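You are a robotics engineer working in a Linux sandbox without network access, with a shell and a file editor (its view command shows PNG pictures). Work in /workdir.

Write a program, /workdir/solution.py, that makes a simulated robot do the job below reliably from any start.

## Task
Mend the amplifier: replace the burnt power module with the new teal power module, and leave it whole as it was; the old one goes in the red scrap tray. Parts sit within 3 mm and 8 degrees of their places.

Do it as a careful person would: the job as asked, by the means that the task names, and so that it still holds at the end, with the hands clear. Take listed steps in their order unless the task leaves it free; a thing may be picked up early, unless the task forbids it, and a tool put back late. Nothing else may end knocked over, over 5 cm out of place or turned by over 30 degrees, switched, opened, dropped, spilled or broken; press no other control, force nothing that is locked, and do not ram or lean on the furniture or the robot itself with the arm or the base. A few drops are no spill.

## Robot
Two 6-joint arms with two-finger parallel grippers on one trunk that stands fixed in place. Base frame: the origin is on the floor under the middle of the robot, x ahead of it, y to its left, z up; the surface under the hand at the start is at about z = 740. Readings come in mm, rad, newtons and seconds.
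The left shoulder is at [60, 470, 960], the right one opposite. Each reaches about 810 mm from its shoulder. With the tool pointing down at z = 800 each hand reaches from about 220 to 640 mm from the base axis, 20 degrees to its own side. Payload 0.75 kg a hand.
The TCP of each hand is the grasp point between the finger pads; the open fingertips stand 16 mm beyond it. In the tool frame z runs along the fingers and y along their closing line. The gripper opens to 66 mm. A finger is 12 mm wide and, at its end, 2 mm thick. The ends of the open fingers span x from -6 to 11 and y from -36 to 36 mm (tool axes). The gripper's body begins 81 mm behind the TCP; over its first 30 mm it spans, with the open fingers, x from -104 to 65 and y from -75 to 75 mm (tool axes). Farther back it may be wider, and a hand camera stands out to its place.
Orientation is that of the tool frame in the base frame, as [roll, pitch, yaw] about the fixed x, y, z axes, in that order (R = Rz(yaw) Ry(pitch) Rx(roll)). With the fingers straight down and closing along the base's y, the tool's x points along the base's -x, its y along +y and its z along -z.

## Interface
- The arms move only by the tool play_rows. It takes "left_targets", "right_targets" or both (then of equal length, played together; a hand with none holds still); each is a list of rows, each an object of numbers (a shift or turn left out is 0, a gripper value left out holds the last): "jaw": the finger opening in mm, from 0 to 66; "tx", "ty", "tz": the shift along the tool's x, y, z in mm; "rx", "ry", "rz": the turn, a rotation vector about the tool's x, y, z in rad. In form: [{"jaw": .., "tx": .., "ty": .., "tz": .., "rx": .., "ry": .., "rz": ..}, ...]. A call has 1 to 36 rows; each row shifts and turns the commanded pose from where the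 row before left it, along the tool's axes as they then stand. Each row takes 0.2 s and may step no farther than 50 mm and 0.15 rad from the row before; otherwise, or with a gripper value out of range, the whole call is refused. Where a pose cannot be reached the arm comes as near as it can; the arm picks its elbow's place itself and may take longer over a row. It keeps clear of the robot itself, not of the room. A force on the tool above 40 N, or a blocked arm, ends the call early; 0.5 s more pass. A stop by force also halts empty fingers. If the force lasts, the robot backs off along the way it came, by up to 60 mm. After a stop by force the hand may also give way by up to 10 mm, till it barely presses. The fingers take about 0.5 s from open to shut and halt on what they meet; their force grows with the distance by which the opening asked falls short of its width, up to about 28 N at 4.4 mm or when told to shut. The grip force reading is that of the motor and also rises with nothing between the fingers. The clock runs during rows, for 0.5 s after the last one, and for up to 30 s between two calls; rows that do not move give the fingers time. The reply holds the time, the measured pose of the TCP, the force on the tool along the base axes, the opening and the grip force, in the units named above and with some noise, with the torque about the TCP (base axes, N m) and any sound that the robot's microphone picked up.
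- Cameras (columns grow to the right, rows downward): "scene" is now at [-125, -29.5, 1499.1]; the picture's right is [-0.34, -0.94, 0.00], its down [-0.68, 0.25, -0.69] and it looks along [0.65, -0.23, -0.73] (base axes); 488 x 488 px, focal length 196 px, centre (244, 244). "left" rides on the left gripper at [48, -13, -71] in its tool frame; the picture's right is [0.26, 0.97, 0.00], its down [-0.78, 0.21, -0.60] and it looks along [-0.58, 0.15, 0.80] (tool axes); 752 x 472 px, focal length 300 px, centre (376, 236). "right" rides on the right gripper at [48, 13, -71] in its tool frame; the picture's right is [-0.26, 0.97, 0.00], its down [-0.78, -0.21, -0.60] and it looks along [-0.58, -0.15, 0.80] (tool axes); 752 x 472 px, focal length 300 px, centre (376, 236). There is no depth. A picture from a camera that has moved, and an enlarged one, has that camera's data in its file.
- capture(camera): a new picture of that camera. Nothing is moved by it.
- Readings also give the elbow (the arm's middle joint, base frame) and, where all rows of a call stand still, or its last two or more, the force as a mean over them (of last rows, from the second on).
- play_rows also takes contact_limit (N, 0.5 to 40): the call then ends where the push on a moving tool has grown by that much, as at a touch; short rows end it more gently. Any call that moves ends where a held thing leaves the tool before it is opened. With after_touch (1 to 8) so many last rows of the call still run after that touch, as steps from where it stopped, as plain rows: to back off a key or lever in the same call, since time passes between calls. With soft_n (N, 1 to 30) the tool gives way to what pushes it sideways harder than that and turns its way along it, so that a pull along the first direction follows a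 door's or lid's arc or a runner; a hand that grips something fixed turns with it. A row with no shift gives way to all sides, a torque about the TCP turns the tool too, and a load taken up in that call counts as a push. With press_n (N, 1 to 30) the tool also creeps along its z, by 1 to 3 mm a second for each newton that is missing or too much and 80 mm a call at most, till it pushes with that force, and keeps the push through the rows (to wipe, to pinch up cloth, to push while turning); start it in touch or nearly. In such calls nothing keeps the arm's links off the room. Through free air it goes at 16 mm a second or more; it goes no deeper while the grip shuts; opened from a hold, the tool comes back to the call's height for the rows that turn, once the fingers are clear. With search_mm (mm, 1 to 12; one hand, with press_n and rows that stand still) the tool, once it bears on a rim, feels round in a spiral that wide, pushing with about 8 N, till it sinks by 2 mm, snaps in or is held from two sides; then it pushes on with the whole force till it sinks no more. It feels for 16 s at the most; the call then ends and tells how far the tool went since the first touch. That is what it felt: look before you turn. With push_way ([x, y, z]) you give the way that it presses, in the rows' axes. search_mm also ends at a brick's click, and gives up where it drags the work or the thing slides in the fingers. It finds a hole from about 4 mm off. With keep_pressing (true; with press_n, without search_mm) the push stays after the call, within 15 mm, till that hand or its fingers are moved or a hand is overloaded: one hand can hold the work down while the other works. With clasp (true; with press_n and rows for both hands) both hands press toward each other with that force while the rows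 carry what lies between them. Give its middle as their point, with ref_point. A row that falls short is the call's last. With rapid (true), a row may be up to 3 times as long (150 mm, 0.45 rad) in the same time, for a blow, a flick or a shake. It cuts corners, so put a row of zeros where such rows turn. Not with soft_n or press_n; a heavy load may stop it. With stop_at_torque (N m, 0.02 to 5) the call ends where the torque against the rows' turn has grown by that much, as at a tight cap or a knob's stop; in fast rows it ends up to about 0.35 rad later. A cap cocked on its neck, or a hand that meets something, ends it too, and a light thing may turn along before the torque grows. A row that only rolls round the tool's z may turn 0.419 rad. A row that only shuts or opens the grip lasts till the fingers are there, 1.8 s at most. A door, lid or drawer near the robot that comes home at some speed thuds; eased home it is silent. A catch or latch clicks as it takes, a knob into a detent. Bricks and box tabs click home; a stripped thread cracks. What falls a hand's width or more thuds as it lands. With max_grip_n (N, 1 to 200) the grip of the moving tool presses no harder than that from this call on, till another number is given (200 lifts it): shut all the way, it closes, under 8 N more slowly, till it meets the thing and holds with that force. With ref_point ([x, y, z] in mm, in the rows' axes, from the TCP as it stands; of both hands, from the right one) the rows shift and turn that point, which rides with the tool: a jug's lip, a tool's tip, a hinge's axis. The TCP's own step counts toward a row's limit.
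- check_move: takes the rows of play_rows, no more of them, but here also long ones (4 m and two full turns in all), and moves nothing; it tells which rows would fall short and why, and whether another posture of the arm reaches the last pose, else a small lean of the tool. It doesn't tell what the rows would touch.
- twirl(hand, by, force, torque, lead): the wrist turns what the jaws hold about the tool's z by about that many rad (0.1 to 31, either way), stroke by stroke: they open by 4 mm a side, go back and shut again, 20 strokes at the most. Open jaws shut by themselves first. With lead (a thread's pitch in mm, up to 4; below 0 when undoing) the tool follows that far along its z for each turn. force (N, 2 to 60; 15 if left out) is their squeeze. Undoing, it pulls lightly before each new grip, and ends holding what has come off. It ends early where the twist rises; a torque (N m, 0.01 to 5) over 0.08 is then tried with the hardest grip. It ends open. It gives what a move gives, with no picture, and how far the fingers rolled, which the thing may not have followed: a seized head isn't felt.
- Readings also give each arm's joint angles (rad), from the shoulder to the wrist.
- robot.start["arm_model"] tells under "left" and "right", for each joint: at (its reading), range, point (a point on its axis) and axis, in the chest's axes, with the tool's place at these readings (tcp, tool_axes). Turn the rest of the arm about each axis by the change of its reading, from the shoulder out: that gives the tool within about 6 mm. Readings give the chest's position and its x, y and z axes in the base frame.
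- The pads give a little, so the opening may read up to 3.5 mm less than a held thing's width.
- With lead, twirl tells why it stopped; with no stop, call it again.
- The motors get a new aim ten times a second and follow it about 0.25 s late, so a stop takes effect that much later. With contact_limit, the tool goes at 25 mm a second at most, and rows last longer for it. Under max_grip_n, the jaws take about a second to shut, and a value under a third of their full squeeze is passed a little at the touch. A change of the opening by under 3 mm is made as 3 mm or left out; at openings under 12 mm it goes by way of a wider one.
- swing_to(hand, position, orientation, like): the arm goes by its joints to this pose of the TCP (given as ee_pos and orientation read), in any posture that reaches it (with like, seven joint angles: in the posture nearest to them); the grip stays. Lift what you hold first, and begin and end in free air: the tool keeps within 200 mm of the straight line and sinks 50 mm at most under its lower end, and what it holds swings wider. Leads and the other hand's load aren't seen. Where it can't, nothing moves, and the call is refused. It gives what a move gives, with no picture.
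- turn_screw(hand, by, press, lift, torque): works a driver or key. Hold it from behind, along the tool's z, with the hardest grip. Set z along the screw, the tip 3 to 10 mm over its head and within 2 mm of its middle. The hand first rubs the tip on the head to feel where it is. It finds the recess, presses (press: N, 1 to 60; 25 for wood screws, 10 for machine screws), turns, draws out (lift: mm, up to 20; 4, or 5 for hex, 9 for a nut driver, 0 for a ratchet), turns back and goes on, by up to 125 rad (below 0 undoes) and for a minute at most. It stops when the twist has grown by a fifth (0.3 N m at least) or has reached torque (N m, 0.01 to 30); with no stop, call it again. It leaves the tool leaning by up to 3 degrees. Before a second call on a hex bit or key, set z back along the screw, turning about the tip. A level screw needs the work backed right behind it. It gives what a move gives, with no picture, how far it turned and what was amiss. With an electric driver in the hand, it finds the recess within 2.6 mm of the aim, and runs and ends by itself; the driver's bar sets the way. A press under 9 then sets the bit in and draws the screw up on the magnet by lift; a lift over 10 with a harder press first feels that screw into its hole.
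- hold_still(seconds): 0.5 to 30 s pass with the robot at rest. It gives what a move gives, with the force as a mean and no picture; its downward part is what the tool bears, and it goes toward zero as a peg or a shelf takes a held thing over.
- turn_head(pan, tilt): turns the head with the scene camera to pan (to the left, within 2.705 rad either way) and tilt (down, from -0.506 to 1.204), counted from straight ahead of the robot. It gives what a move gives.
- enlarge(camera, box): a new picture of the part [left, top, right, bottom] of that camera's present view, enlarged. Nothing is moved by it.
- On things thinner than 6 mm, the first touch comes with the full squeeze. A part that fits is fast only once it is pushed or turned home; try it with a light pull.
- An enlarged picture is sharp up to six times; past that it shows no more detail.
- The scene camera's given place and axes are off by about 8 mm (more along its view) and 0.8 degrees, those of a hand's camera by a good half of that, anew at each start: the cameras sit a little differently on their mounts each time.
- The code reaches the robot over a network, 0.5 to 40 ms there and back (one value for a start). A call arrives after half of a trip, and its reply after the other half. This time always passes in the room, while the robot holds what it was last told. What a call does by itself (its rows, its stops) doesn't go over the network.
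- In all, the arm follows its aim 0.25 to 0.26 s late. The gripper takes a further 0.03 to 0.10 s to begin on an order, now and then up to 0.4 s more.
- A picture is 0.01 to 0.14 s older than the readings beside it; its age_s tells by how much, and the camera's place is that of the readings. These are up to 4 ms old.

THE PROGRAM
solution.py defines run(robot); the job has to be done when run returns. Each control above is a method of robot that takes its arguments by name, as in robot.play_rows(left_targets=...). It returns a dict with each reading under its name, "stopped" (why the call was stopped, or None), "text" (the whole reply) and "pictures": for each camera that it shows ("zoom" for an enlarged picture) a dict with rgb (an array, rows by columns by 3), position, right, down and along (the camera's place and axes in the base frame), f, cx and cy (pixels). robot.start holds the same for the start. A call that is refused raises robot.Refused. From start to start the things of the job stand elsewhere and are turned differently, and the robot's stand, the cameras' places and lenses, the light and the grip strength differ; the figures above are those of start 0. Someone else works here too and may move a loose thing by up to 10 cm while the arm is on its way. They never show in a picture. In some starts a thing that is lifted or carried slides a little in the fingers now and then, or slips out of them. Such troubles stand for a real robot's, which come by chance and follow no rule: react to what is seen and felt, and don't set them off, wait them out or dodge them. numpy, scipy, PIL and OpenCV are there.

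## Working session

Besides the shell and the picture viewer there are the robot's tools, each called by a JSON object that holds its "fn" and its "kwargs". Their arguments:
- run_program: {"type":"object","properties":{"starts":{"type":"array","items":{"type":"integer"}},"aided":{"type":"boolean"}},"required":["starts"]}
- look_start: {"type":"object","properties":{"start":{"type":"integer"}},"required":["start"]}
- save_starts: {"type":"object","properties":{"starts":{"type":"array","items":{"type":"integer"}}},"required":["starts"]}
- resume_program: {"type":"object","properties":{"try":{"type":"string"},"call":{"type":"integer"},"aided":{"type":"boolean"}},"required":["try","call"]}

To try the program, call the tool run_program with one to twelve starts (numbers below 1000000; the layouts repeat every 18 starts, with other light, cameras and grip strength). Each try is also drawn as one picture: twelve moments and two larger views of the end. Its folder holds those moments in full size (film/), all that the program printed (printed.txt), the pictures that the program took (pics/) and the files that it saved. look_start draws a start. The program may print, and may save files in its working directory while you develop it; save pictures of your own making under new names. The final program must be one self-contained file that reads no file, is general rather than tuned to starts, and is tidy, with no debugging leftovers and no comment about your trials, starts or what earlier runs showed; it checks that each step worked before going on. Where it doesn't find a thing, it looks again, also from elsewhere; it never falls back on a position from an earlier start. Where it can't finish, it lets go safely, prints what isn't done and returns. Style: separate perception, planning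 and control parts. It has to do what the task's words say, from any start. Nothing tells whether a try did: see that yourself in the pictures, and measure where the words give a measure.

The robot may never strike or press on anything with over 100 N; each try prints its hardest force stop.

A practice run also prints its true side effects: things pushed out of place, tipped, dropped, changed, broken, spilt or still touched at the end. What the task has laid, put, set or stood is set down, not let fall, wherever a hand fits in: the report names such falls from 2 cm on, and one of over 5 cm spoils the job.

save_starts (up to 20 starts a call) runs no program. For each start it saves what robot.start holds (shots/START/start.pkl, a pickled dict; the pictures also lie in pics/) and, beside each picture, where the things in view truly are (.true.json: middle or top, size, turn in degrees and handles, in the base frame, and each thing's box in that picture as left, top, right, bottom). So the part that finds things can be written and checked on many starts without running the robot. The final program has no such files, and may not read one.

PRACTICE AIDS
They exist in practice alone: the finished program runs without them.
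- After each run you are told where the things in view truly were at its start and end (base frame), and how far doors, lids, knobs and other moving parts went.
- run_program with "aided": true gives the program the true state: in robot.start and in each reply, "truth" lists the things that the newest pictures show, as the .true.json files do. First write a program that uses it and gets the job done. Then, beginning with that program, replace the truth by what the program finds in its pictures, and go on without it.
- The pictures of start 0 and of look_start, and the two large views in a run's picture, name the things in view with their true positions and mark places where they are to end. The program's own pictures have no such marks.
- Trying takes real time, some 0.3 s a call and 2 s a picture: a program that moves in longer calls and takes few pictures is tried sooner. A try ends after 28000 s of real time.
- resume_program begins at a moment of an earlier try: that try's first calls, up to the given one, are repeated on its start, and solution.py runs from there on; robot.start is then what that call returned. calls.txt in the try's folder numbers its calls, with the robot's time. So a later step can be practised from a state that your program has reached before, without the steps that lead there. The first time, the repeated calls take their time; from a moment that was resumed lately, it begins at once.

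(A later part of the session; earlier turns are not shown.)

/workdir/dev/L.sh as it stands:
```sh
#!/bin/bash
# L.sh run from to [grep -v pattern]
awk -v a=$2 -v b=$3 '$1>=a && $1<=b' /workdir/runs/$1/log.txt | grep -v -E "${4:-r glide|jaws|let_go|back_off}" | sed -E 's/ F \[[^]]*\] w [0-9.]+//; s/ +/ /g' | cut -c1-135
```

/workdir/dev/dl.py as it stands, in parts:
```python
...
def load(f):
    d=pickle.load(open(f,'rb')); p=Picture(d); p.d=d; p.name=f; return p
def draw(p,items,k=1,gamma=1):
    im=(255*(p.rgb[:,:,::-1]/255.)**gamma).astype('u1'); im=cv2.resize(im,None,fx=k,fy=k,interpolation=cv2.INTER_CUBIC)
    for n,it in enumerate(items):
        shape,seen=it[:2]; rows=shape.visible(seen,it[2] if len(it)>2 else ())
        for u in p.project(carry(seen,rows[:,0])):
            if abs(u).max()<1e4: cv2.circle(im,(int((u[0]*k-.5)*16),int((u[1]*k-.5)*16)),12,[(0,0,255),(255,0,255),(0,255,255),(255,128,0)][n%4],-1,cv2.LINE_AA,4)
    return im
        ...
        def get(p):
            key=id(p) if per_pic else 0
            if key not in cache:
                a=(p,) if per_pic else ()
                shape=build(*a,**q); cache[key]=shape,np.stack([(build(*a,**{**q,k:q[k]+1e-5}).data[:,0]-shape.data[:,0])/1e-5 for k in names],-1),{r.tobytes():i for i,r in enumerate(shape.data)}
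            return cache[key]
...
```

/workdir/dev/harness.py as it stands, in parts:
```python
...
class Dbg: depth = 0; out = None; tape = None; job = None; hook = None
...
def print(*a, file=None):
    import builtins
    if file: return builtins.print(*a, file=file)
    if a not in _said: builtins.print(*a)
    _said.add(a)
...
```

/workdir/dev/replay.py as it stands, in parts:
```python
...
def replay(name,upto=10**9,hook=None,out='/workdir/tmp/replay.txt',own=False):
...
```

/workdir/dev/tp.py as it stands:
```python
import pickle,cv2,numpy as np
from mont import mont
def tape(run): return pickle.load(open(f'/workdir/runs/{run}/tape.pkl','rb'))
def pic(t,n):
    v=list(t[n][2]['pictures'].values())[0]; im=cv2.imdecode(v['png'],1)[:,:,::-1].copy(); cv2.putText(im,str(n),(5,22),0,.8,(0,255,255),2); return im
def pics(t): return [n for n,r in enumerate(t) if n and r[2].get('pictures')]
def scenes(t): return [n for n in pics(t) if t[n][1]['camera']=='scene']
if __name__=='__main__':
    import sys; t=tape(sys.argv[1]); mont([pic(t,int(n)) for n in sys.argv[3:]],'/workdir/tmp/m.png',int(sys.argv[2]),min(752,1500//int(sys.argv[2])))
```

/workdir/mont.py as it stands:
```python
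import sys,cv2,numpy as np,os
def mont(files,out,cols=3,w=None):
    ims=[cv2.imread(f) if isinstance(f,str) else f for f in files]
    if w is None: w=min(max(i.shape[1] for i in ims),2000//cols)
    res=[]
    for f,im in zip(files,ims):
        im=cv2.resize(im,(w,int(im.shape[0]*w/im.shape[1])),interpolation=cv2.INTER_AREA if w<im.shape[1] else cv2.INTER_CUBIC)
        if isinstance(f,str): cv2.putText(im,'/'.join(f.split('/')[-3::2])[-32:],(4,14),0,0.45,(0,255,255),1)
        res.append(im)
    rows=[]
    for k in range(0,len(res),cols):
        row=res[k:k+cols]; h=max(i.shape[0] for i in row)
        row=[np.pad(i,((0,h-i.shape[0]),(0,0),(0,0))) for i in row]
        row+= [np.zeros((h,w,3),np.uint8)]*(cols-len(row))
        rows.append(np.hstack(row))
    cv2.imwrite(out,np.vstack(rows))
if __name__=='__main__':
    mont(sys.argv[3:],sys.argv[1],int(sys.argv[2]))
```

```bash
cd /workdir && dev/L.sh 024_start3 235 283 'xxxx' ; awk '$1>=250 && $1<=283' runs/024_start3/log.txt | grep -o 'w [0-9.]*' | tr '\n' ' '; PYTHONPATH=$PYTHONPATH:dev:. python3 dev/tp.py 024_start3 3 254 256 258 265 270 275; grep -v '^ *$' runs/024_start3/printed.txt | tail -20
```

```text
 235 back_off
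 236 r jaws [457.8 -42.9 793.4 y92.3 t0.5] miss 
 237 r glide [456.6 -43.2 821.9 y92.5 t0.9] miss 1.4 0.0 6.5 0.5 -0.7 -0.2
 237 fit heat sink
 237 observe heat sink
 237 observe amplifier
 238 r glide [455.0 -70.8 876.2 y90.2 t0.3] miss 0.4 -0.7 -1.4 -0.3 0.1 -0.2
 239 spot amplifier [455.5 -17.8 799.7 y2.2 t0.1] (0.98, 268) 1 true(451 -29 770 y1 t0)
 240 spot heat sink [456.8 -45.5 772.3 y2.3 t0.4] (0.99, 462) 1 true(458 -57 782 y1 t0)
 240 persist refit the lid
 240 fit lid
 240 gauge_case
 240 observe amplifier
 241 r glide [455.7 -72.6 875.7 y89.9 t0.2] miss -0.2 0.7 -1.0 -0.2 -0.1 0.1
 242 spot amplifier [455.5 -17.9 800.2 y2.2 t0.1] (0.98, 265) 1 true(451 -29 770 y1 t0)
 242 grasp[0.0 5.0 20.5 y90.0 t15.0] w14 o28 True
 243 r glide [456.1 -23.8 835.8 y-88.0 t15.0] miss -0.4 0.9 -1.1 0.0 0.1 0.2
 244 spot amplifier [455.7 -19.1 799.7 y2.3 t0.4] (1.0, 173) 1 true(451 -29 770 y1 t0)
 244 observe lid
 245 r glide [437.6 -532.5 841.3 y90.1 t0.2] miss 0.7 -1.3 -2.7 -0.0 0.2 -0.1
 246 spot lid [438.3 -479.6 749.4 y-90.0 t0.1] (1.0, 309) 1 true(430 -490 756 y89 t0)
 246 pick lid
 246 close_on lid
 246 grasp[0.0 5.0 20.5 y90.0 t15.0] w14 o28 True
 247 r jaws [437.5 -532.6 841.3 y90.1 t0.5] miss 
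 248 r glide [453.0 -480.1 804.6 y0.0 t14.5] miss -0.6 0.5 -0.9 -0.0 0.5 0.0
 249 spot lid [438.8 -480.4 749.1 y-89.8 t0.2] (0.98, 260) 1 true(430 -490 756 y89 t0)
 249 r settle [453.0 -480.1 804.6 y0.0 t14.5] miss -0.1 -0.2 -1.2 -0.0 0.5 0.1 True
 250 r glide [443.8 -480.0 769.6 y-0.1 t14.8] miss 0.0 -0.4 -0.0 0.1 0.2 0.3
 250 r settle [443.8 -480.0 769.6 y-0.1 t14.8] miss 0.0 -0.4 -0.0 0.1 0.2 0.3 True
 251 spot lid [438.8 -480.3 749.0 y-89.8 t0.3] (0.93, 241) 1 true(430 -490 756 y89 t0)
 251 r settle [443.8 -480.0 769.6 y-0.1 t14.8] miss 0.0 -0.3 -0.1 0.1 0.2 0.3 True
 252 r jaws [443.5 -480.2 768.7 y-0.1 t14.8] miss 
 252 lift T[443.5 -480.2 768.7 y-0.1 t14.8]
 253 r glide [442.8 -480.1 847.8 y0.1 t15.4] miss 0.7 -0.1 3.1 0.1 -0.6 -0.2
 254 grip -0.0 0.1 0.6 0.2 0.0 0.2 load [437.7 -480.2 828.0 y-89.7 t0.2] true(430 -490 835 y89 t0)
 254 seat lid [0.0 0.0 2.0 y180.0 t0.0]
 254 check_case_past_lid
 255 r glide [454.6 -211.2 872.2 y89.5 t0.7] miss 1.1 2.1 2.5 0.4 -0.6 0.5
 256 spot amplifier None (0.98, 66) 1 true(451 -29 770 y1 t0)
 257 r glide [324.5 -152.0 877.8 y45.5 t0.6] miss -3.2 -1.4 -3.1 -0.4 0.5 -0.5
 258 spot amplifier None (0, 0) 1 true(451 -29 770 y1 t0)
 259 r glide [453.5 -208.9 924.7 y90.0 t0.4] miss 2.2 -0.2 5.0 0.3 -0.3 -0.0
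 260 spot amplifier None (0, 0) 1 true(451 -29 770 y1 t0)
 260 !! check_case_past_lid Trouble('the amplifier is no longer seen where it was')
 260 recover
 260 end_brace
 261 r glide [453.6 -208.9 924.6 y90.0 t0.5] miss -0.1 -0.0 0.1 0.0 -0.1 -0.0
 262 park
 264 r glide [446.2 -479.7 794.6 y-0.2 t15.2] miss -1.2 -0.3 -1.3 0.0 0.0 -0.1
 265 !! check_grip Trouble('the lid is not seen in the fingers')
 265 recover
 265 end_brace
 266 r glide [444.6 -480.4 848.3 y-0.4 t15.3] miss 1.6 0.7 2.0 -0.2 -0.1 0.3
 267 park
 269 r glide [378.6 -350.4 794.0 y-0.0 t14.8] miss -3.7 0.4 -0.7 -0.0 0.4 -0.2
 270 !! check_grip Trouble('the lid is not seen in the fingers')
 270 recover
 270 end_brace
 271 r glide [375.4 -350.3 848.9 y0.0 t15.4] miss 3.2 -0.1 2.0 -0.1 -0.6 -0.0
 272 park
 274 r glide [386.4 -530.0 795.2 y-0.3 t14.9] miss -1.4 -0.0 -2.0 0.3 0.3 -0.0
 275 !! check_grip Trouble('the lid is not seen in the fingers')
 275 recover
 275 end_brace
 276 r glide [385.3 -528.7 850.9 y-0.1 t14.8] miss 1.1 -1.3 0.3 -0.4 0.1 -0.1
 277 park
 279 !! glide Trouble('stopped in row 16 (right hand): the held thing left the tool; the commanded pose is now the measured one')
 279 recover
 279 end_brace
 279 back_off
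 280 r jaws [382.2 -383.7 803.4 y89.7 t14.8] miss 
 281 r glide [384.8 -374.4 845.1 y89.5 t14.2] miss -2.8 -0.4 -7.8 -0.6 1.0 0.0
 282 r glide [385.3 -373.6 847.0 y89.5 t14.1] miss -0.5 -0.8 -1.9 -0.1 0.4 -0.0
 283 fit lid
 283 gauge_case
 283 observe amplifier
w 27.9 w 27.9 w 27.9 w 13.1 w 13.1 w 13.1 w 13.1 w 13.5 w 13.3 w 13.5 w 13.5 w 13.5 w 13.5 w 13.3 w 13.3 w 16 w  w 27.9 w 27.9 w 27.9 refit the lid: the amplifier is no longer seen where it was
refit the lid: the lid is not seen in the fingers
refit the lid: stopped in row 16 (right hand): the held thing left the tool; the commanded pose is now the measured one
refit the lid: stopped in row 8 (right hand): the held thing left the tool; the commanded pose is now the measured one
Not done: refit the lid
```

View /workdir/tmp/m.png

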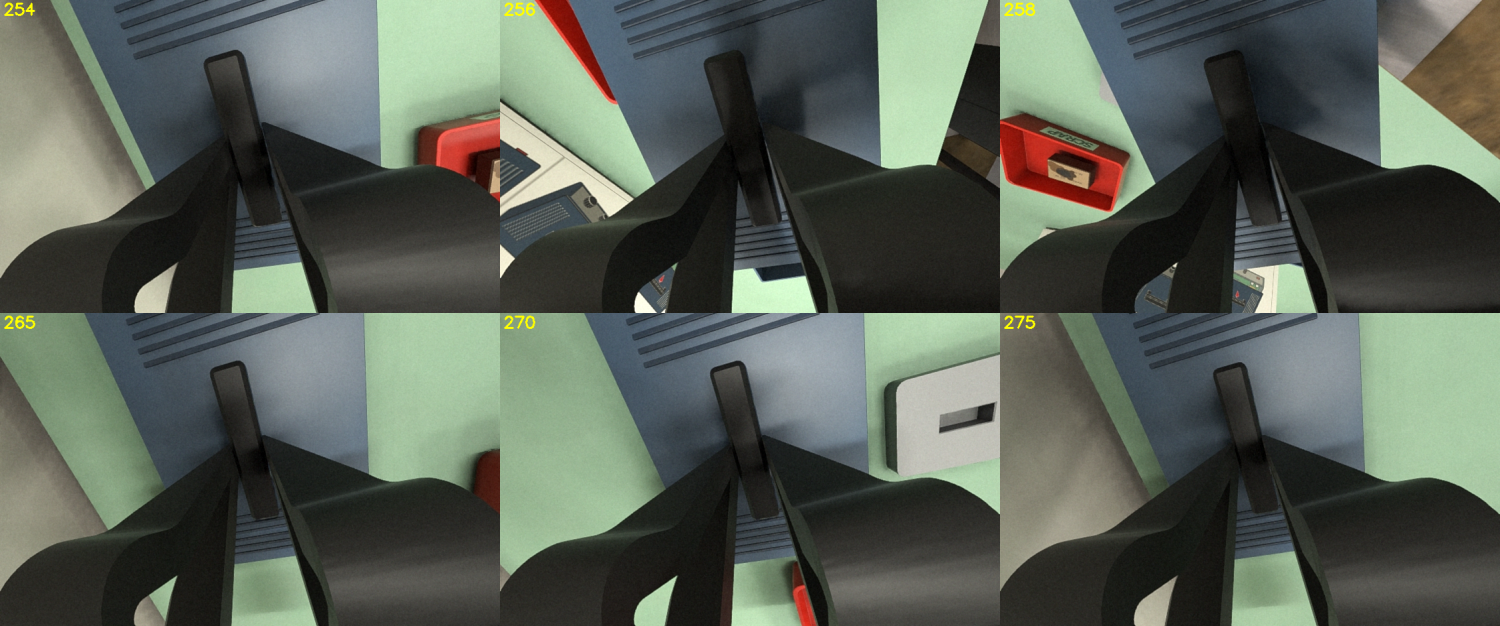

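```bash
cd /workdir && cat dev/tp.py dev/replay.py dev/dl.py; cat > dev/t30.py <<'E'
import pickle,sys
t=pickle.load(open(f'runs/{sys.argv[1]}/tape.pkl','rb'))
for n in range(int(sys.argv[2]),int(sys.argv[3])):
    name,kw,r=t[n]
    tr=[x for x in r.get('truth') or [] if x['name']==sys.argv[4]]
    print(n,name,r.get('time'),r.get('right_ee_pos'),r.get('right_gripper_width'),r.get('right_grasp_force'),r.get('heard'),[(x['centre'],x['yaw'],x['tilt']) for x in tr])
E
python3 dev/t30.py 024_start3 252 332 'amplifier lid'
```

```text
import pickle,cv2,numpy as np
from mont import mont
def tape(run): return pickle.load(open(f'/workdir/runs/{run}/tape.pkl','rb'))
def pic(t,n):
    v=list(t[n][2]['pictures'].values())[0]; im=cv2.imdecode(v['png'],1)[:,:,::-1].copy(); cv2.putText(im,str(n),(5,22),0,.8,(0,255,255),2); return im
def pics(t): return [n for n,r in enumerate(t) if n and r[2].get('pictures')]
def scenes(t): return [n for n in pics(t) if t[n][1]['camera']=='scene']
if __name__=='__main__':
    import sys; t=tape(sys.argv[1]); mont([pic(t,int(n)) for n in sys.argv[3:]],'/workdir/tmp/m.png',int(sys.argv[2]),min(752,1500//int(sys.argv[2])))
"""replay a try offline with the present sources: replay(run, upto) -> namespace"""
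import glob,sys,io
def replay(name,upto=10**9,hook=None,out='/workdir/tmp/replay.txt',own=False):
    src=open(f'/workdir/runs/{name}/solution.py').read() if own else ''.join(open(f).read()+'\n\n' for f in sorted(glob.glob('/workdir/src/*.py')))+open('/workdir/dev/harness.py').read()
    import types; m=types.ModuleType('sol'); sys.modules['sol']=m; g=m.__dict__; exec(compile(src,'sol','exec'),g)
    g['Dbg'].hook=hook
    class Stop:
        Refused=type('Refused',(Exception,),{})
        def __bool__(s): return False
        def __getattr__(s,n): raise SystemExit('stop')
    try: g['run'](Stop(),f'/workdir/runs/{name}',upto,out)
    except SystemExit as e: print('replay:',e)
    return m
import glob,pickle,sys,os
sys.path.insert(0,'/workdir')
from mont import mont
for _f in sorted(glob.glob('/workdir/src/*.py')): exec(compile(open(_f).read(),_f,'exec'))
np.set_printoptions(precision=2,suppress=True,linewidth=200)
def load(f):
    d=pickle.load(open(f,'rb')); p=Picture(d); p.d=d; p.name=f; return p
def draw(p,items,k=1,gamma=1):
    im=(255*(p.rgb[:,:,::-1]/255.)**gamma).astype('u1'); im=cv2.resize(im,None,fx=k,fy=k,interpolation=cv2.INTER_CUBIC)
    for n,it in enumerate(items):
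        shape,seen=it[:2]; rows=shape.visible(seen,it[2] if len(it)>2 else ())
        for u in p.project(carry(seen,rows[:,0])):
            if abs(u).max()<1e4: cv2.circle(im,(int((u[0]*k-.5)*16),int((u[1]*k-.5)*16)),12,[(0,0,255),(255,0,255),(0,255,255),(255,128,0)][n%4],-1,cv2.LINE_AA,4)
    return im
def rect(p,seen,z,x0,x1,y0,y1,res,gamma=1,grid=10,axes=(0,1,2)):
    xs=np.arange(x0,x1,res)+res/2; ys=np.arange(y0,y1,res)+res/2
    X,Y=np.meshgrid(xs,ys,indexing='ij'); P=np.zeros(X.shape+(3,)); P[...,axes[0]]=X; P[...,axes[1]]=Y; P[...,axes[2]]=z
    im=sample(p.plain,p.project(carry(seen,P)))[:,:,::-1]; im=(255*(im/255.)**gamma).astype('u1').copy()
    if grid:
        for x in range(int(np.ceil(x0/grid))*grid,int(x1),grid):
            v=int((x-x0)/res); cv2.line(im,(0,v),(12,v),(0,0,255),1); cv2.putText(im,str(x),(14,v+4),0,.4,(0,0,255),1)
            for y in range(int(np.ceil(y0/grid))*grid,int(y1),grid): cv2.circle(im,(int((y-y0)/res),v),1,(0,0,255),-1)
        for y in range(int(np.ceil(y0/grid))*grid,int(y1),grid):
            u=int((y-y0)/res); cv2.line(im,(u,0),(u,12),(0,0,255),1); cv2.putText(im,str(y),(u-10,24),0,.4,(0,0,255),1)
    return im
def dsix(T): s=six(T); s[3:]=np.degrees(s[3:]); return s
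def read_pose(r,h='right'):
    T=np.eye(4); T[:3,:3]=Rotation.from_euler('xyz',r[h+'_orientation']).as_matrix(); T[:3,3]=r[h+'_ee_pos']; return T

CAM0=np.eye(4); CAM0[:3,:3]=Rotation.from_matrix(np.array([[-0.256,0.967,0],[-0.776,-0.2055,-0.597],[-0.577,-0.153,0.802]]).T).as_matrix(); CAM0[:3,3]=[48,12.8,-70.9]
def fit_params(build,q0,obs,fixed=(),iters=4,reach=3,verbose=True,sigma=None,per_pic=False):
    """obs: list of [pictures, seen, screens, (prior)]"""
    q=dict(q0); names=[k for k in q if k not in fixed]; sigma=spread(20,5) if sigma is None else sigma
    for it in range(iters):
        cache={}
        def get(p):
            key=id(p) if per_pic else 0
            if key not in cache:
                a=(p,) if per_pic else ()
                shape=build(*a,**q); cache[key]=shape,np.stack([(build(*a,**{**q,k:q[k]+1e-5}).data[:,0]-shape.data[:,0])/1e-5 for k in names],-1),{r.tobytes():i for i,r in enumerate(shape.data)}
            return cache[key]
        H=np.eye(len(names))*1.; g=np.zeros(len(names)); shares=[]
        for o in obs:
            prior=o[3] if len(o)>3 else o[1]
            fit=refine([(p,get(p)[0]) for p in o[0]],o[1],prior,sigma,o[2],(5,3,3)); o[1]=fit.seen; shares.append(fit.share); seen=o[1]
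            Js=[];Ms=[];Ws=[]
            for p in o[0]:
                shape,D,key=get(p)
                rows=shape.visible(seen,o[2]); idx=np.array([key[r.tobytes()] for r in rows])
                pts,px,n=project_edges(p,rows,seen[:3,:3],seen[:3,3]); keep=p.inside(px,8)
                if keep.sum()<5: continue
                off,clear=find_edges(p,px[keep],n[keep],rows[keep,3],reach)
                ray=pts[keep,:2]/pts[keep,2:]; n=n[keep]
                pull=np.column_stack([n,-np.sum(n*ray,1)])*(p.f/pts[keep,2])[:,None]@seen[:3,:3]
                Js.append(np.hstack([pull,np.cross(rows[keep,0],pull),np.einsum('ni,nik->nk',pull,D[idx[keep]])])); Ms.append(off); Ws.append(clear/(1+(off/(reach/3))**2)**2)
            if not Js: continue
            J=np.vstack(Js); m=np.concatenate(Ms); w=np.concatenate(Ws)
            A=J.T*w@J; b=J.T@(w*m); A[:6,:6]+=np.diag(sigma**-2); b[:6]-=six(inverse(prior)@seen)/sigma**2; Ai=np.linalg.inv(A[:6,:6])
            H+=A[6:,6:]-A[6:,:6]@Ai@A[:6,6:]; g+=b[6:]-A[6:,:6]@Ai@b[:6]
        st=np.linalg.solve(H,g)
        for k,s in zip(names,st): q[k]+=s
    if verbose:
        sd=np.sqrt(np.diag(np.linalg.inv(H)))
        print(' '.join(f'{k}={q[k]:.2f}({s:.2f})' for k,s in zip(names,sd))); print('shares',np.array(shares))
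    return q
def calib(d):
    ps=[load(f) for f in sorted(glob.glob(d+'/p*_f.pkl'))[:3]]
    js=[p.d['read']['right_gripper_width'] for p in ps]
    f=search(ps[0],finger_shape(js[0]),inverse(CAM0)@scatter(spread(5,0.3),4000),spread(10,0.5),blur=5)
    f=refine([(p,finger_shape(j)) for p,j in zip(ps,js)],f.seen,inverse(CAM0),spread(4,.3),reaches=(5,3,3,2))
    return f.seen
def scr(p,tool): return [(finger_solids(round(p.d['read']['right_gripper_width'])),tool)]
def plot(series,title='',size=(640,400),dots=True):
    W,H=size; im=np.full((H,W,3),255,np.uint8)
    xs=np.concatenate([np.ravel(s[0]) for s in series]); ys=np.concatenate([np.ravel(s[1]) for s in series])
    x0,x1,y0,y1=xs.min(),xs.max()+1e-9,ys.min(),ys.max()+1e-9
    f=lambda x,y:(int(45+(x-x0)/(x1-x0)*(W-55)),int(H-22-(y-y0)/(y1-y0)*(H-42)))
    def ticks(a,b):
        s=10**np.floor(np.log10((b-a)/4)); s*=[k for k in(1,2,5,10) if (b-a)/(s*k)<=10][0]; return np.arange(np.ceil(a/s)*s,b,s)
    for t in ticks(x0,x1): cv2.line(im,f(t,y0),f(t,y1),(220,)*3); cv2.putText(im,f'{t:.4g}',(f(t,y0)[0]-12,H-6),0,.38,(0,0,0))
    for t in ticks(y0,y1): cv2.line(im,f(x0,t),f(x1,t),(220,)*3); cv2.putText(im,f'{t:.4g}',(2,f(x0,t)[1]+4),0,.38,(0,0,0))
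    for n,s in enumerate(series):
        c=[(200,0,0),(0,0,220),(0,150,0),(200,0,200),(0,160,200),(0,0,0)][n%6]; P=[f(x,y) for x,y in zip(*s[:2])]
        if len(s)<3: cv2.polylines(im,[np.array(P)],False,c,1,cv2.LINE_AA)
        if dots:
            for p in P: cv2.circle(im,p,2,c,-1)
    cv2.putText(im,title,(50,14),0,.5,(0,0,0)); return im
def view(f):
    p=load(f); v=View(p,p.pose,p.d.get('mat',None) if 'mat' in p.d else mat_tint(p),[(finger_solids(round(p.d['opening'])),inverse(p.d['mount']))]); v.d=p.d; v.tool=p.pose@inverse(p.d['mount']); return v

def sview(f):
    p=load(f); return View(p,p.pose,mat_tint(p))

import json
def png(f):
    return Picture({**json.load(open(f[:-3]+'json')),'rgb':cv2.imread(f)[:,:,::-1].copy()})
252 play_rows 281.0 [435.6, -490.9, 769.2] 13.1 29.7 None [([430.0, -490.0, 756.0], 179.0, 0)]
253 play_rows 283.5 [435.2, -491.8, 848.2] 13.1 30.5 None [([430.0, -490.0, 835.0], 179.0, 0)]
254 capture None None None None None [([430.0, -490.0, 835.0], 179.0, 0)]
255 play_rows 287.6 [454.7, -224.8, 870.7] 13.1 29.8 None [([452.0, -224.0, 859.0], -92.0, 15)]
256 capture None None None None None [([452.0, -224.0, 859.0], -92.0, 15)]
257 play_rows 290.4 [328.0, -164.7, 876.2] 13.1 29.7 None [([322.0, -162.0, 865.0], -136.0, 16)]
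258 capture None None None None None [([322.0, -162.0, 865.0], -136.0, 16)]
259 play_rows 292.8 [454.2, -222.8, 923.1] 13.5 30.2 None [([451.0, -222.0, 905.0], -91.0, 13)]
260 capture None None None None None [([451.0, -222.0, 905.0], -91.0, 13)]
261 play_rows 293.8 [454.3, -222.8, 923.0] 13.3 30.2 None [([451.0, -222.0, 905.0], -91.0, 13)]
262 swing_to 294.6 [454.3, -222.8, 923.0] 13.3 30.5 None [([451.0, -222.0, 905.0], -91.0, 13)]
263 enlarge None None None None None [([451.0, -222.0, 905.0], -91.0, 13)]
264 play_rows 298.6 [438.4, -490.8, 795.1] 13.5 30.1 None [([430.0, -490.0, 771.0], 179.0, 2)]
265 capture None None None None None [([430.0, -490.0, 771.0], 179.0, 2)]
266 play_rows 300.8 [436.9, -492.0, 848.6] 13.5 29.8 None [([429.0, -490.0, 824.0], 178.0, 2)]
267 swing_to 301.6 [437.1, -492.0, 848.9] 13.5 30.5 None [([429.0, -490.0, 825.0], 178.0, 2)]
268 enlarge None None None None None [([429.0, -490.0, 825.0], 178.0, 2)]
269 play_rows 304.2 [373.7, -362.8, 793.7] 13.5 29.8 None [([365.0, -359.0, 771.0], 179.0, 1)]
270 capture None None None None None [([365.0, -359.0, 770.0], 179.0, 1)]
271 play_rows 306.4 [371.1, -363.5, 848.4] 13.5 30.1 None [([362.0, -359.0, 826.0], 179.0, 2)]
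272 swing_to 307.2 [371.4, -363.3, 849.3] 13.5 29.8 None [([362.0, -359.0, 826.0], 179.0, 2)]
273 enlarge None None None None None [([362.0, -359.0, 826.0], 179.0, 2)]
274 play_rows 310.2 [377.4, -539.4, 796.1] 13.3 29.9 None [([369.0, -539.0, 766.0], 179.0, 1)]
275 capture None None None None None [([369.0, -539.0, 766.0], 179.0, 1)]
276 play_rows 312.4 [376.3, -538.9, 851.5] 13.3 30.2 None [([369.0, -537.0, 822.0], 179.0, 1)]
277 swing_to 313.2 [376.6, -539.0, 851.8] 13.3 30.1 None [([369.0, -537.0, 822.0], 179.0, 1)]
278 enlarge None None None None None [([369.0, -537.0, 822.0], 179.0, 1)]
279 play_rows 317.6 [380.8, -394.9, 805.1] 0.0 23.0 None [([379.0, -401.0, 756.0], -92.0, 0)]
280 play_rows 318.5 [380.8, -394.9, 805.1] 27.9 0.1 None [([379.0, -401.0, 756.0], -92.0, 0)]
281 play_rows 319.9 [383.8, -386.3, 846.6] 27.9 0.0 None [([379.0, -401.0, 756.0], -92.0, 0)]
282 play_rows 320.8 [384.3, -385.5, 848.5] 27.9 0.0 None [([379.0, -401.0, 756.0], -92.0, 0)]
283 swing_to 321.5 [384.6, -385.2, 848.7] 27.9 0.1 None [([379.0, -401.0, 756.0], -92.0, 0)]
284 play_rows 324.7 [461.0, -87.2, 874.2] 27.9 0.0 None [([379.0, -401.0, 756.0], -92.0, 0)]
285 capture None None None None None [([379.0, -401.0, 756.0], -92.0, 0)]
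286 play_rows 331.3 [455.5, -36.8, 819.2] 27.9 0.0 None [([379.0, -401.0, 756.0], -92.0, 0)]
287 capture None None None None None [([379.0, -401.0, 756.0], -92.0, 0)]
288 play_rows 337.7 [374.6, -451.6, 835.0] 27.9 0.0 None [([379.0, -401.0, 756.0], -92.0, 0)]
289 capture None None None None None [([379.0, -401.0, 756.0], -92.0, 0)]
290 play_rows 338.9 [374.5, -451.7, 835.1] 27.9 0.1 None [([379.0, -401.0, 756.0], -92.0, 0)]
291 play_rows 341.0 [385.2, -388.2, 807.7] 27.9 0.1 None [([379.0, -401.0, 756.0], -92.0, 0)]
292 capture None None None None None [([379.0, -401.0, 756.0], -92.0, 0)]
293 play_rows 342.3 [384.8, -388.5, 806.0] 27.9 0.0 None [([379.0, -401.0, 756.0], -92.0, 0)]
294 play_rows 343.8 [385.7, -397.1, 772.9] 27.9 0.1 None [([379.0, -401.0, 756.0], -92.0, 0)]
295 play_rows 344.7 [384.0, -398.1, 771.7] 27.9 0.0 None [([379.0, -401.0, 756.0], -92.0, 0)]
296 play_rows 345.6 [383.3, -397.9, 770.3] 27.9 0.0 None [([379.0, -401.0, 756.0], -92.0, 0)]
297 play_rows 346.6 [382.6, -397.2, 769.7] 27.9 0.2 None [([379.0, -401.0, 756.0], -92.0, 0)]
298 play_rows 347.5 [382.3, -397.6, 769.1] 27.9 0.1 None [([379.0, -401.0, 756.0], -92.0, 0)]
299 play_rows 348.4 [383.4, -397.3, 769.0] 27.9 0.2 None [([379.0, -401.0, 756.0], -92.0, 0)]
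300 capture None None None None None [([379.0, -401.0, 756.0], -92.0, 0)]
301 play_rows 349.7 [384.5, -397.7, 769.2] 27.9 0.1 None [([379.0, -401.0, 756.0], -92.0, 0)]
302 play_rows 350.8 [384.7, -397.9, 769.2] 13.1 30.1 None [([379.0, -401.0, 756.0], -92.0, 0)]
303 play_rows 353.3 [383.6, -399.3, 833.7] 0.0 23.9 None [([375.0, -402.0, 756.0], -92.0, 0)]
304 play_rows 354.2 [383.5, -399.3, 833.6] 27.9 0.0 None [([375.0, -402.0, 756.0], -92.0, 0)]
305 play_rows 355.6 [386.5, -389.5, 869.9] 27.9 0.1 None [([375.0, -402.0, 756.0], -92.0, 0)]
306 play_rows 356.5 [387.1, -389.3, 871.2] 27.9 0.2 None [([375.0, -402.0, 756.0], -92.0, 0)]
307 swing_to 357.2 [387.1, -389.0, 871.4] 27.9 0.0 None [([375.0, -402.0, 756.0], -92.0, 0)]
308 play_rows 360.4 [458.2, -87.1, 871.4] 27.9 0.1 None [([375.0, -402.0, 756.0], -92.0, 0)]
309 capture None None None None None [([375.0, -402.0, 756.0], -92.0, 0)]
310 play_rows 366.9 [459.0, -37.1, 827.7] 27.9 0.0 None [([375.0, -402.0, 756.0], -92.0, 0)]
311 capture None None None None None [([375.0, -402.0, 756.0], -92.0, 0)]
312 play_rows 373.4 [377.4, -456.6, 836.1] 27.9 0.0 None [([375.0, -402.0, 756.0], -92.0, 0)]
313 capture None None None None None [([375.0, -402.0, 756.0], -92.0, 0)]
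314 play_rows 374.5 [377.2, -456.7, 836.1] 27.9 0.1 None [([375.0, -402.0, 756.0], -92.0, 0)]
315 play_rows 376.7 [380.7, -390.2, 805.7] 27.9 0.0 None [([375.0, -402.0, 756.0], -92.0, 0)]
316 capture None None None None None [([375.0, -402.0, 756.0], -92.0, 0)]
317 play_rows 378.5 [382.1, -394.7, 770.8] 27.9 0.0 None [([375.0, -402.0, 756.0], -92.0, 0)]
318 play_rows 379.4 [380.4, -397.3, 769.0] 27.9 0.0 None [([375.0, -402.0, 756.0], -92.0, 0)]
319 play_rows 380.4 [380.3, -397.6, 768.8] 27.9 0.0 None [([375.0, -402.0, 756.0], -92.0, 0)]
320 capture None None None None None [([375.0, -402.0, 756.0], -92.0, 0)]
321 play_rows 381.6 [379.9, -399.2, 769.2] 27.9 0.1 None [([375.0, -402.0, 756.0], -92.0, 0)]
322 play_rows 382.5 [378.8, -399.6, 769.1] 27.9 0.0 None [([375.0, -402.0, 756.0], -92.0, 0)]
323 play_rows 383.4 [381.2, -398.9, 769.2] 27.9 0.0 None [([375.0, -402.0, 756.0], -92.0, 0)]
324 play_rows 384.4 [379.1, -399.3, 769.3] 27.9 0.1 None [([375.0, -402.0, 756.0], -92.0, 0)]
325 play_rows 385.3 [379.6, -398.8, 769.0] 27.9 0.1 None [([375.0, -402.0, 756.0], -92.0, 0)]
326 play_rows 386.2 [379.8, -399.0, 769.1] 27.9 0.0 None [([375.0, -402.0, 756.0], -92.0, 0)]
327 play_rows 387.1 [380.0, -398.9, 769.2] 27.9 0.0 None [([375.0, -402.0, 756.0], -92.0, 0)]
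328 play_rows 388.5 [380.4, -399.0, 769.5] 13.1 30.1 None [([375.0, -402.0, 756.0], -92.0, 0)]
329 play_rows 391.0 [379.3, -399.8, 832.5] 0.0 23.3 None [([375.0, -401.0, 756.0], -92.0, 0)]
330 play_rows 391.9 [379.3, -399.8, 832.5] 27.9 0.0 None [([375.0, -401.0, 756.0], -92.0, 0)]
331 play_rows 393.2 [380.0, -390.8, 867.9] 27.9 0.0 None [([375.0, -401.0, 756.0], -92.0, 0)]
```

```bash
cd /workdir && grep '!!' runs/024_start13/log.txt; dev/L.sh 024_start13 160 262 'r glide|jaws|let_go|back_off|unplug' | cut -c1-120
```

```text
 265    !! seat Trouble('the new module does not go home')
 412     !! check_case_past_lid Trouble('the amplifier is no longer seen where it was')
 459     !! check_case_past_lid Trouble('the amplifier is no longer seen where it was')
 502     !! check_case_past_lid Trouble('the amplifier is no longer seen where it was')
 551     !! check_case_past_lid Trouble('the amplifier is no longer seen where it was')
 595     !! check_case_past_lid Trouble('the amplifier is no longer seen where it was')
 631     !! check_case_past_lid Trouble('the amplifier is no longer seen where it was')
 675     !! check_case_past_lid Trouble('the amplifier is no longer seen where it was')
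 719     !! check_case_past_lid Trouble('the amplifier is no longer seen where it was')
 161 spot new module [399.3 -165.3 763.1 y-35.9 t11.7] (0.95, 131) 1 true(397 -172 752 y-36 t12)
 161 look_round new module
 162 spot amplifier [457.1 -24.6 800.6 y0.8 t0.4] (0.9, 227) 2 true(451 -29 770 y0 t0)
 163 spot scrap tray None (0, 0) 1 true(525 -300 753 y0 t0)
 164 spot carrier [364.5 -214.8 752.6 y2.7 t0.2] (1.0, 36) 1 true(362 -219 746 y2 t0)
 164 pick new module
 164 close_on new module
 164 grasp[0.0 0.4 3.4 y90.0 t15.0] w32 o46 True
 167 spot new module [399.8 -165.6 762.7 y-35.7 t12.1] (1.0, 131) 1 true(397 -172 752 y-36 t12)
 171 r settle [397.8 -166.7 799.6 y54.4 t2.5] miss 1.3 0.7 1.3 0.6 -0.1 -0.0 True
 174 r settle [400.7 -164.8 765.6 y54.2 t3.0] miss -0.4 0.1 0.4 -0.2 -0.1 0.2 True
 175 spot new module [399.7 -166.0 762.8 y-35.9 t12.1] (0.98, 131) 1 true(397 -172 752 y-36 t12)
 175 r settle [400.7 -164.8 765.6 y54.2 t3.0] miss -0.4 -0.2 0.4 -0.1 -0.1 -0.0 True
 176 lift T[401.0 -165.0 765.5 y54.1 t3.0]
 178 grip -0.1 -0.5 0.6 0.1 -0.4 -0.0 load [398.6 -167.8 843.1 y-36.0 t12.3] true(396 -174 833 y-37 t12)
 178 seat new module [0.0 -28.0 -27.4 y0.0 t0.0]
 178 observe amplifier
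 180 spot amplifier [456.3 -23.5 800.1 y0.9 t0.0] (0.99, 191) 1 true(451 -29 770 y0 t0)
 183 r settle [457.4 -51.1 803.0 y90.7 t14.7] miss -0.6 0.5 0.6 0.2 -0.2 0.1 True
 184 grip -0.1 -0.5 0.6 0.1 -0.4 0.0 load [457.3 -52.0 800.1 y0.8 t0.3] true(457 -57 789 y0 t0)
 185 spot amplifier [456.8 -24.2 800.3 y0.9 t0.1] (0.95, 104) 1 true(451 -29 770 y0 t0)
 188 r settle [457.7 -51.3 787.0 y90.8 t14.7] miss -0.4 0.0 1.7 0.3 -0.4 -0.0 True
 189 grip -0.1 -0.5 0.6 0.1 -0.5 -0.0 load [457.5 -52.2 784.2 y0.9 t0.4] true(457 -57 774 y0 t1)
 190 spot amplifier [456.8 -21.2 799.9 y0.3 t0.4] (0.86, 76) 1 true(451 -29 770 y0 t0)
 193 r settle [456.8 -47.9 785.6 y90.3 t14.8] miss 0.2 -0.4 1.7 0.1 -0.5 -0.2 True
 193 push_home [456.9 -49.2 772.5 y0.3 t0.0]
 194 r lean -1 [457.1 -47.3 783.1 y90.4 t14.9] miss -0.1 -1.1 -0.5 0.0 -0.1 -0.2
 195 r lean -1 [457.3 -47.0 782.7 y90.4 t14.9] miss -0.3 -1.4 -2.6 0.0 -0.0 -0.2
 196 r lean -4 [457.6 -46.7 782.5 y90.2 t15.1] miss -0.5 -1.7 -2.8 -0.2 0.2 0.1
 197 r lean -7 [457.5 -46.8 782.5 y90.2 t15.2] miss -0.5 -1.6 -3.0 -0.3 0.3 0.1
 198 r lean -10 [457.4 -46.8 782.6 y90.0 t15.2] miss -0.4 -1.6 -3.1 -0.3 0.4 0.3
 199 r lean -13 [457.4 -46.9 782.6 y89.9 t15.2] miss -0.4 -1.5 -3.0 -0.3 0.3 0.4
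 200 r lean -16 [457.4 -47.0 782.6 y89.9 t15.2] miss -0.4 -1.4 -3.0 -0.3 0.3 0.4
 201 r lean -19 [457.4 -47.0 782.6 y89.9 t15.2] miss -0.4 -1.4 -3.0 -0.3 0.3 0.4
 203 r lean 2 [456.2 -45.8 783.7 y90.0 t15.2] miss 1.0 -1.0 -1.3 0.2 0.3 -0.2
 204 r lean 4 [456.3 -45.7 784.2 y89.8 t15.3] miss 0.9 -1.1 -1.7 0.1 0.3 0.1
 205 r lean 6 [456.6 -45.6 785.1 y89.9 t15.4] miss 0.6 -1.2 -2.6 -0.0 0.3 -0.0
 206 r lean 8 [457.0 -45.9 786.5 y89.9 t15.4] miss 0.2 -0.9 -4.0 -0.0 0.3 -0.0
 207 r lean 10 [459.6 -44.0 792.2 y89.7 t15.9] miss -2.4 -2.8 -9.7 -0.5 1.0 0.3
 209 r settle [456.8 -47.7 803.9 y90.1 t14.9] miss 0.2 -0.6 -0.7 0.0 0.2 0.2 True
 210 grip -0.1 -0.5 0.6 0.2 -0.4 -0.1 load [456.7 -48.6 801.1 y0.0 t0.2] true(456 -54 791 y0 t0)
 211 spot amplifier [456.7 -23.7 799.8 y0.8 t0.1] (0.96, 104) 1 true(451 -28 770 y0 t0)
 218 r settle [457.2 -50.5 787.8 y90.7 t14.6] miss 0.0 -0.3 0.5 0.2 -0.4 0.1 True
 219 grip -0.1 -0.5 0.6 0.2 -0.5 -0.1 load [457.1 -51.4 785.0 y0.7 t0.4] true(457 -56 774 y0 t1)
 220 spot amplifier [457.2 -18.4 799.7 y-0.2 t0.5] (0.85, 85) 1 true(451 -28 770 y0 t0)
 221 r settle [457.8 -45.8 787.5 y89.9 t14.7] miss -0.5 0.3 -0.4 0.1 -0.2 -0.1 True
 221 push_home [457.1 -46.4 772.3 y-0.2 t0.0]
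 222 r lean -1 [459.1 -45.7 785.5 y89.8 t15.0] miss -1.8 0.2 -1.0 -0.1 0.3 0.0
 223 r lean -1 [458.9 -45.6 784.5 y89.8 t14.9] miss -1.6 0.1 -2.0 -0.1 0.3 0.0
 224 r lean -1 [459.0 -45.5 783.2 y89.7 t14.9] miss -1.7 0.0 -1.8 -0.1 0.3 0.1
 225 r lean -1 [459.0 -45.7 782.3 y89.7 t14.9] miss -1.8 0.2 -2.1 -0.1 0.3 0.1
 226 r lean -1 [459.1 -45.7 782.3 y89.7 t14.9] miss -1.9 0.2 -3.0 -0.1 0.3 0.1
 227 r lean -4 [459.3 -45.7 782.3 y89.8 t15.3] miss -2.0 0.2 -2.9 -0.5 0.2 0.0
 228 r lean -7 [459.3 -45.8 782.3 y89.8 t15.2] miss -2.0 0.3 -3.0 -0.4 0.2 0.0
 229 r lean -10 [459.3 -45.8 782.3 y89.8 t15.2] miss -2.0 0.3 -3.0 -0.4 0.2 0.0
 230 r lean -13 [459.4 -45.8 782.3 y89.8 t15.2] miss -2.1 0.3 -3.0 -0.4 0.2 0.0
 231 r lean -16 [459.4 -45.9 782.3 y89.8 t15.3] miss -2.1 0.4 -3.0 -0.5 0.2 0.0
 232 r lean -19 [459.4 -45.9 782.4 y89.8 t15.3] miss -2.1 0.4 -3.1 -0.5 0.2 0.0
 234 r lean 2 [459.4 -45.6 782.4 y89.9 t15.4] miss -0.2 -0.1 -0.1 -0.0 0.1 -0.1
 235 r lean 4 [459.3 -45.1 783.3 y89.9 t15.3] miss -0.2 -0.6 -1.0 0.1 0.0 -0.1
 236 r lean 6 [462.2 -43.5 790.8 y89.9 t16.0] miss -3.0 -2.2 -8.6 -0.7 0.8 0.0
 239 r settle [457.8 -44.6 803.0 y89.9 t14.7] miss -0.6 -0.8 0.0 0.1 0.1 -0.1 True
 240 grip -0.1 -0.5 0.6 -0.2 -0.5 -0.2 load [457.7 -45.5 800.3 y-0.2 t0.5] true(457 -50 789 y-1 t1)
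 241 spot amplifier [456.9 -23.4 800.4 y0.9 t0.1] (0.97, 102) 1 true(451 -28 770 y0 t0)
 245 r settle [457.0 -50.8 788.6 y91.0 t15.0] miss 0.4 0.3 0.1 0.2 -0.0 0.0 True
 246 grip -0.1 -0.5 0.7 -0.1 -0.5 -0.2 load [456.9 -51.7 785.8 y0.9 t0.2] true(457 -56 775 y0 t0)
 247 spot amplifier [457.0 -20.4 799.8 y0.3 t0.3] (0.92, 83) 1 true(451 -28 770 y0 t0)
 252 r settle [457.3 -47.0 786.6 y90.3 t15.0] miss -0.0 -0.5 0.5 0.1 -0.3 0.1 True
 252 push_home [457.2 -48.4 772.4 y0.3 t0.0]
 253 r lean -1 [458.4 -46.5 785.5 y90.3 t15.2] miss -1.1 -1.1 -1.9 -0.0 0.1 0.2
 254 r lean -1 [458.5 -46.5 784.7 y90.1 t15.2] miss -1.2 -1.1 -2.2 -0.0 0.2 0.3
 255 r lean -1 [458.0 -47.3 783.4 y90.1 t15.2] miss -0.7 -0.3 -1.7 -0.0 0.1 0.3
 256 r lean -1 [458.0 -47.1 782.9 y90.1 t15.2] miss -0.7 -0.5 -2.5 -0.0 0.2 0.3
 257 r lean -4 [458.1 -47.1 782.4 y90.5 t15.5] miss -0.8 -0.5 -2.5 -0.3 0.1 -0.1
 258 r lean -7 [458.1 -47.1 782.4 y90.5 t15.6] miss -0.8 -0.5 -3.0 -0.5 0.2 -0.1
 259 r lean -10 [458.1 -47.2 782.4 y90.5 t15.6] miss -0.8 -0.4 -3.0 -0.5 0.2 -0.1
 260 r lean -13 [458.2 -47.2 782.4 y90.5 t15.7] miss -0.9 -0.4 -3.0 -0.6 0.3 -0.0
 261 r lean -16 [458.1 -47.3 782.4 y90.3 t15.6] miss -0.8 -0.3 -3.0 -0.4 0.2 0.2
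 262 r lean -19 [458.1 -47.3 782.5 y90.3 t15.5] miss -0.8 -0.3 -3.1 -0.3 0.0 0.1
```

```bash
cd /workdir && cat > dev/t31.py <<'E'
import sys,cv2,numpy as np
from replay import replay
from mont import mont
import dl
run=sys.argv[1]; want=[int(a) for a in sys.argv[2:]]
ims=[]
def hook(v,thing,r):
    m=sys.modules['sol']; n=m.Dbg.tape.n
    if n in want:
        fit=max([f for t,f in v.fits if t is thing],key=lambda f:f.share)
        im=dl.draw(v.picture,[(thing.shape,fit.seen,v.screens)]); cv2.putText(im,str(n),(5,22),0,.8,(0,255,255),2); ims.append(im)
        print(n,thing.name,round(fit.share,2),fit.count,np.sqrt(np.diag(fit.covariance))*[1,1,1,57,57,57])
replay(run,max(want)+1,hook,own=True)
mont(ims,'tmp/m.png',2,752)
E
PYTHONPATH=$PYTHONPATH:dev:. python3 dev/t31.py 024_start13 180 211 220 190
```

```text
180 the amplifier 0.99 191 [0.1 0.1 0.1 0.1 0.3 0.1]
190 the amplifier 0.86 76 [0.5 4.5 0.4 0.4 0.2 0.7]
211 the amplifier 0.96 104 [0.2 1.0 0.1 0.1 0.2 0.2]
220 the amplifier 0.85 85 [0.2 0.1 0.1 0.0 0.2 0.1]
replay: stop
```

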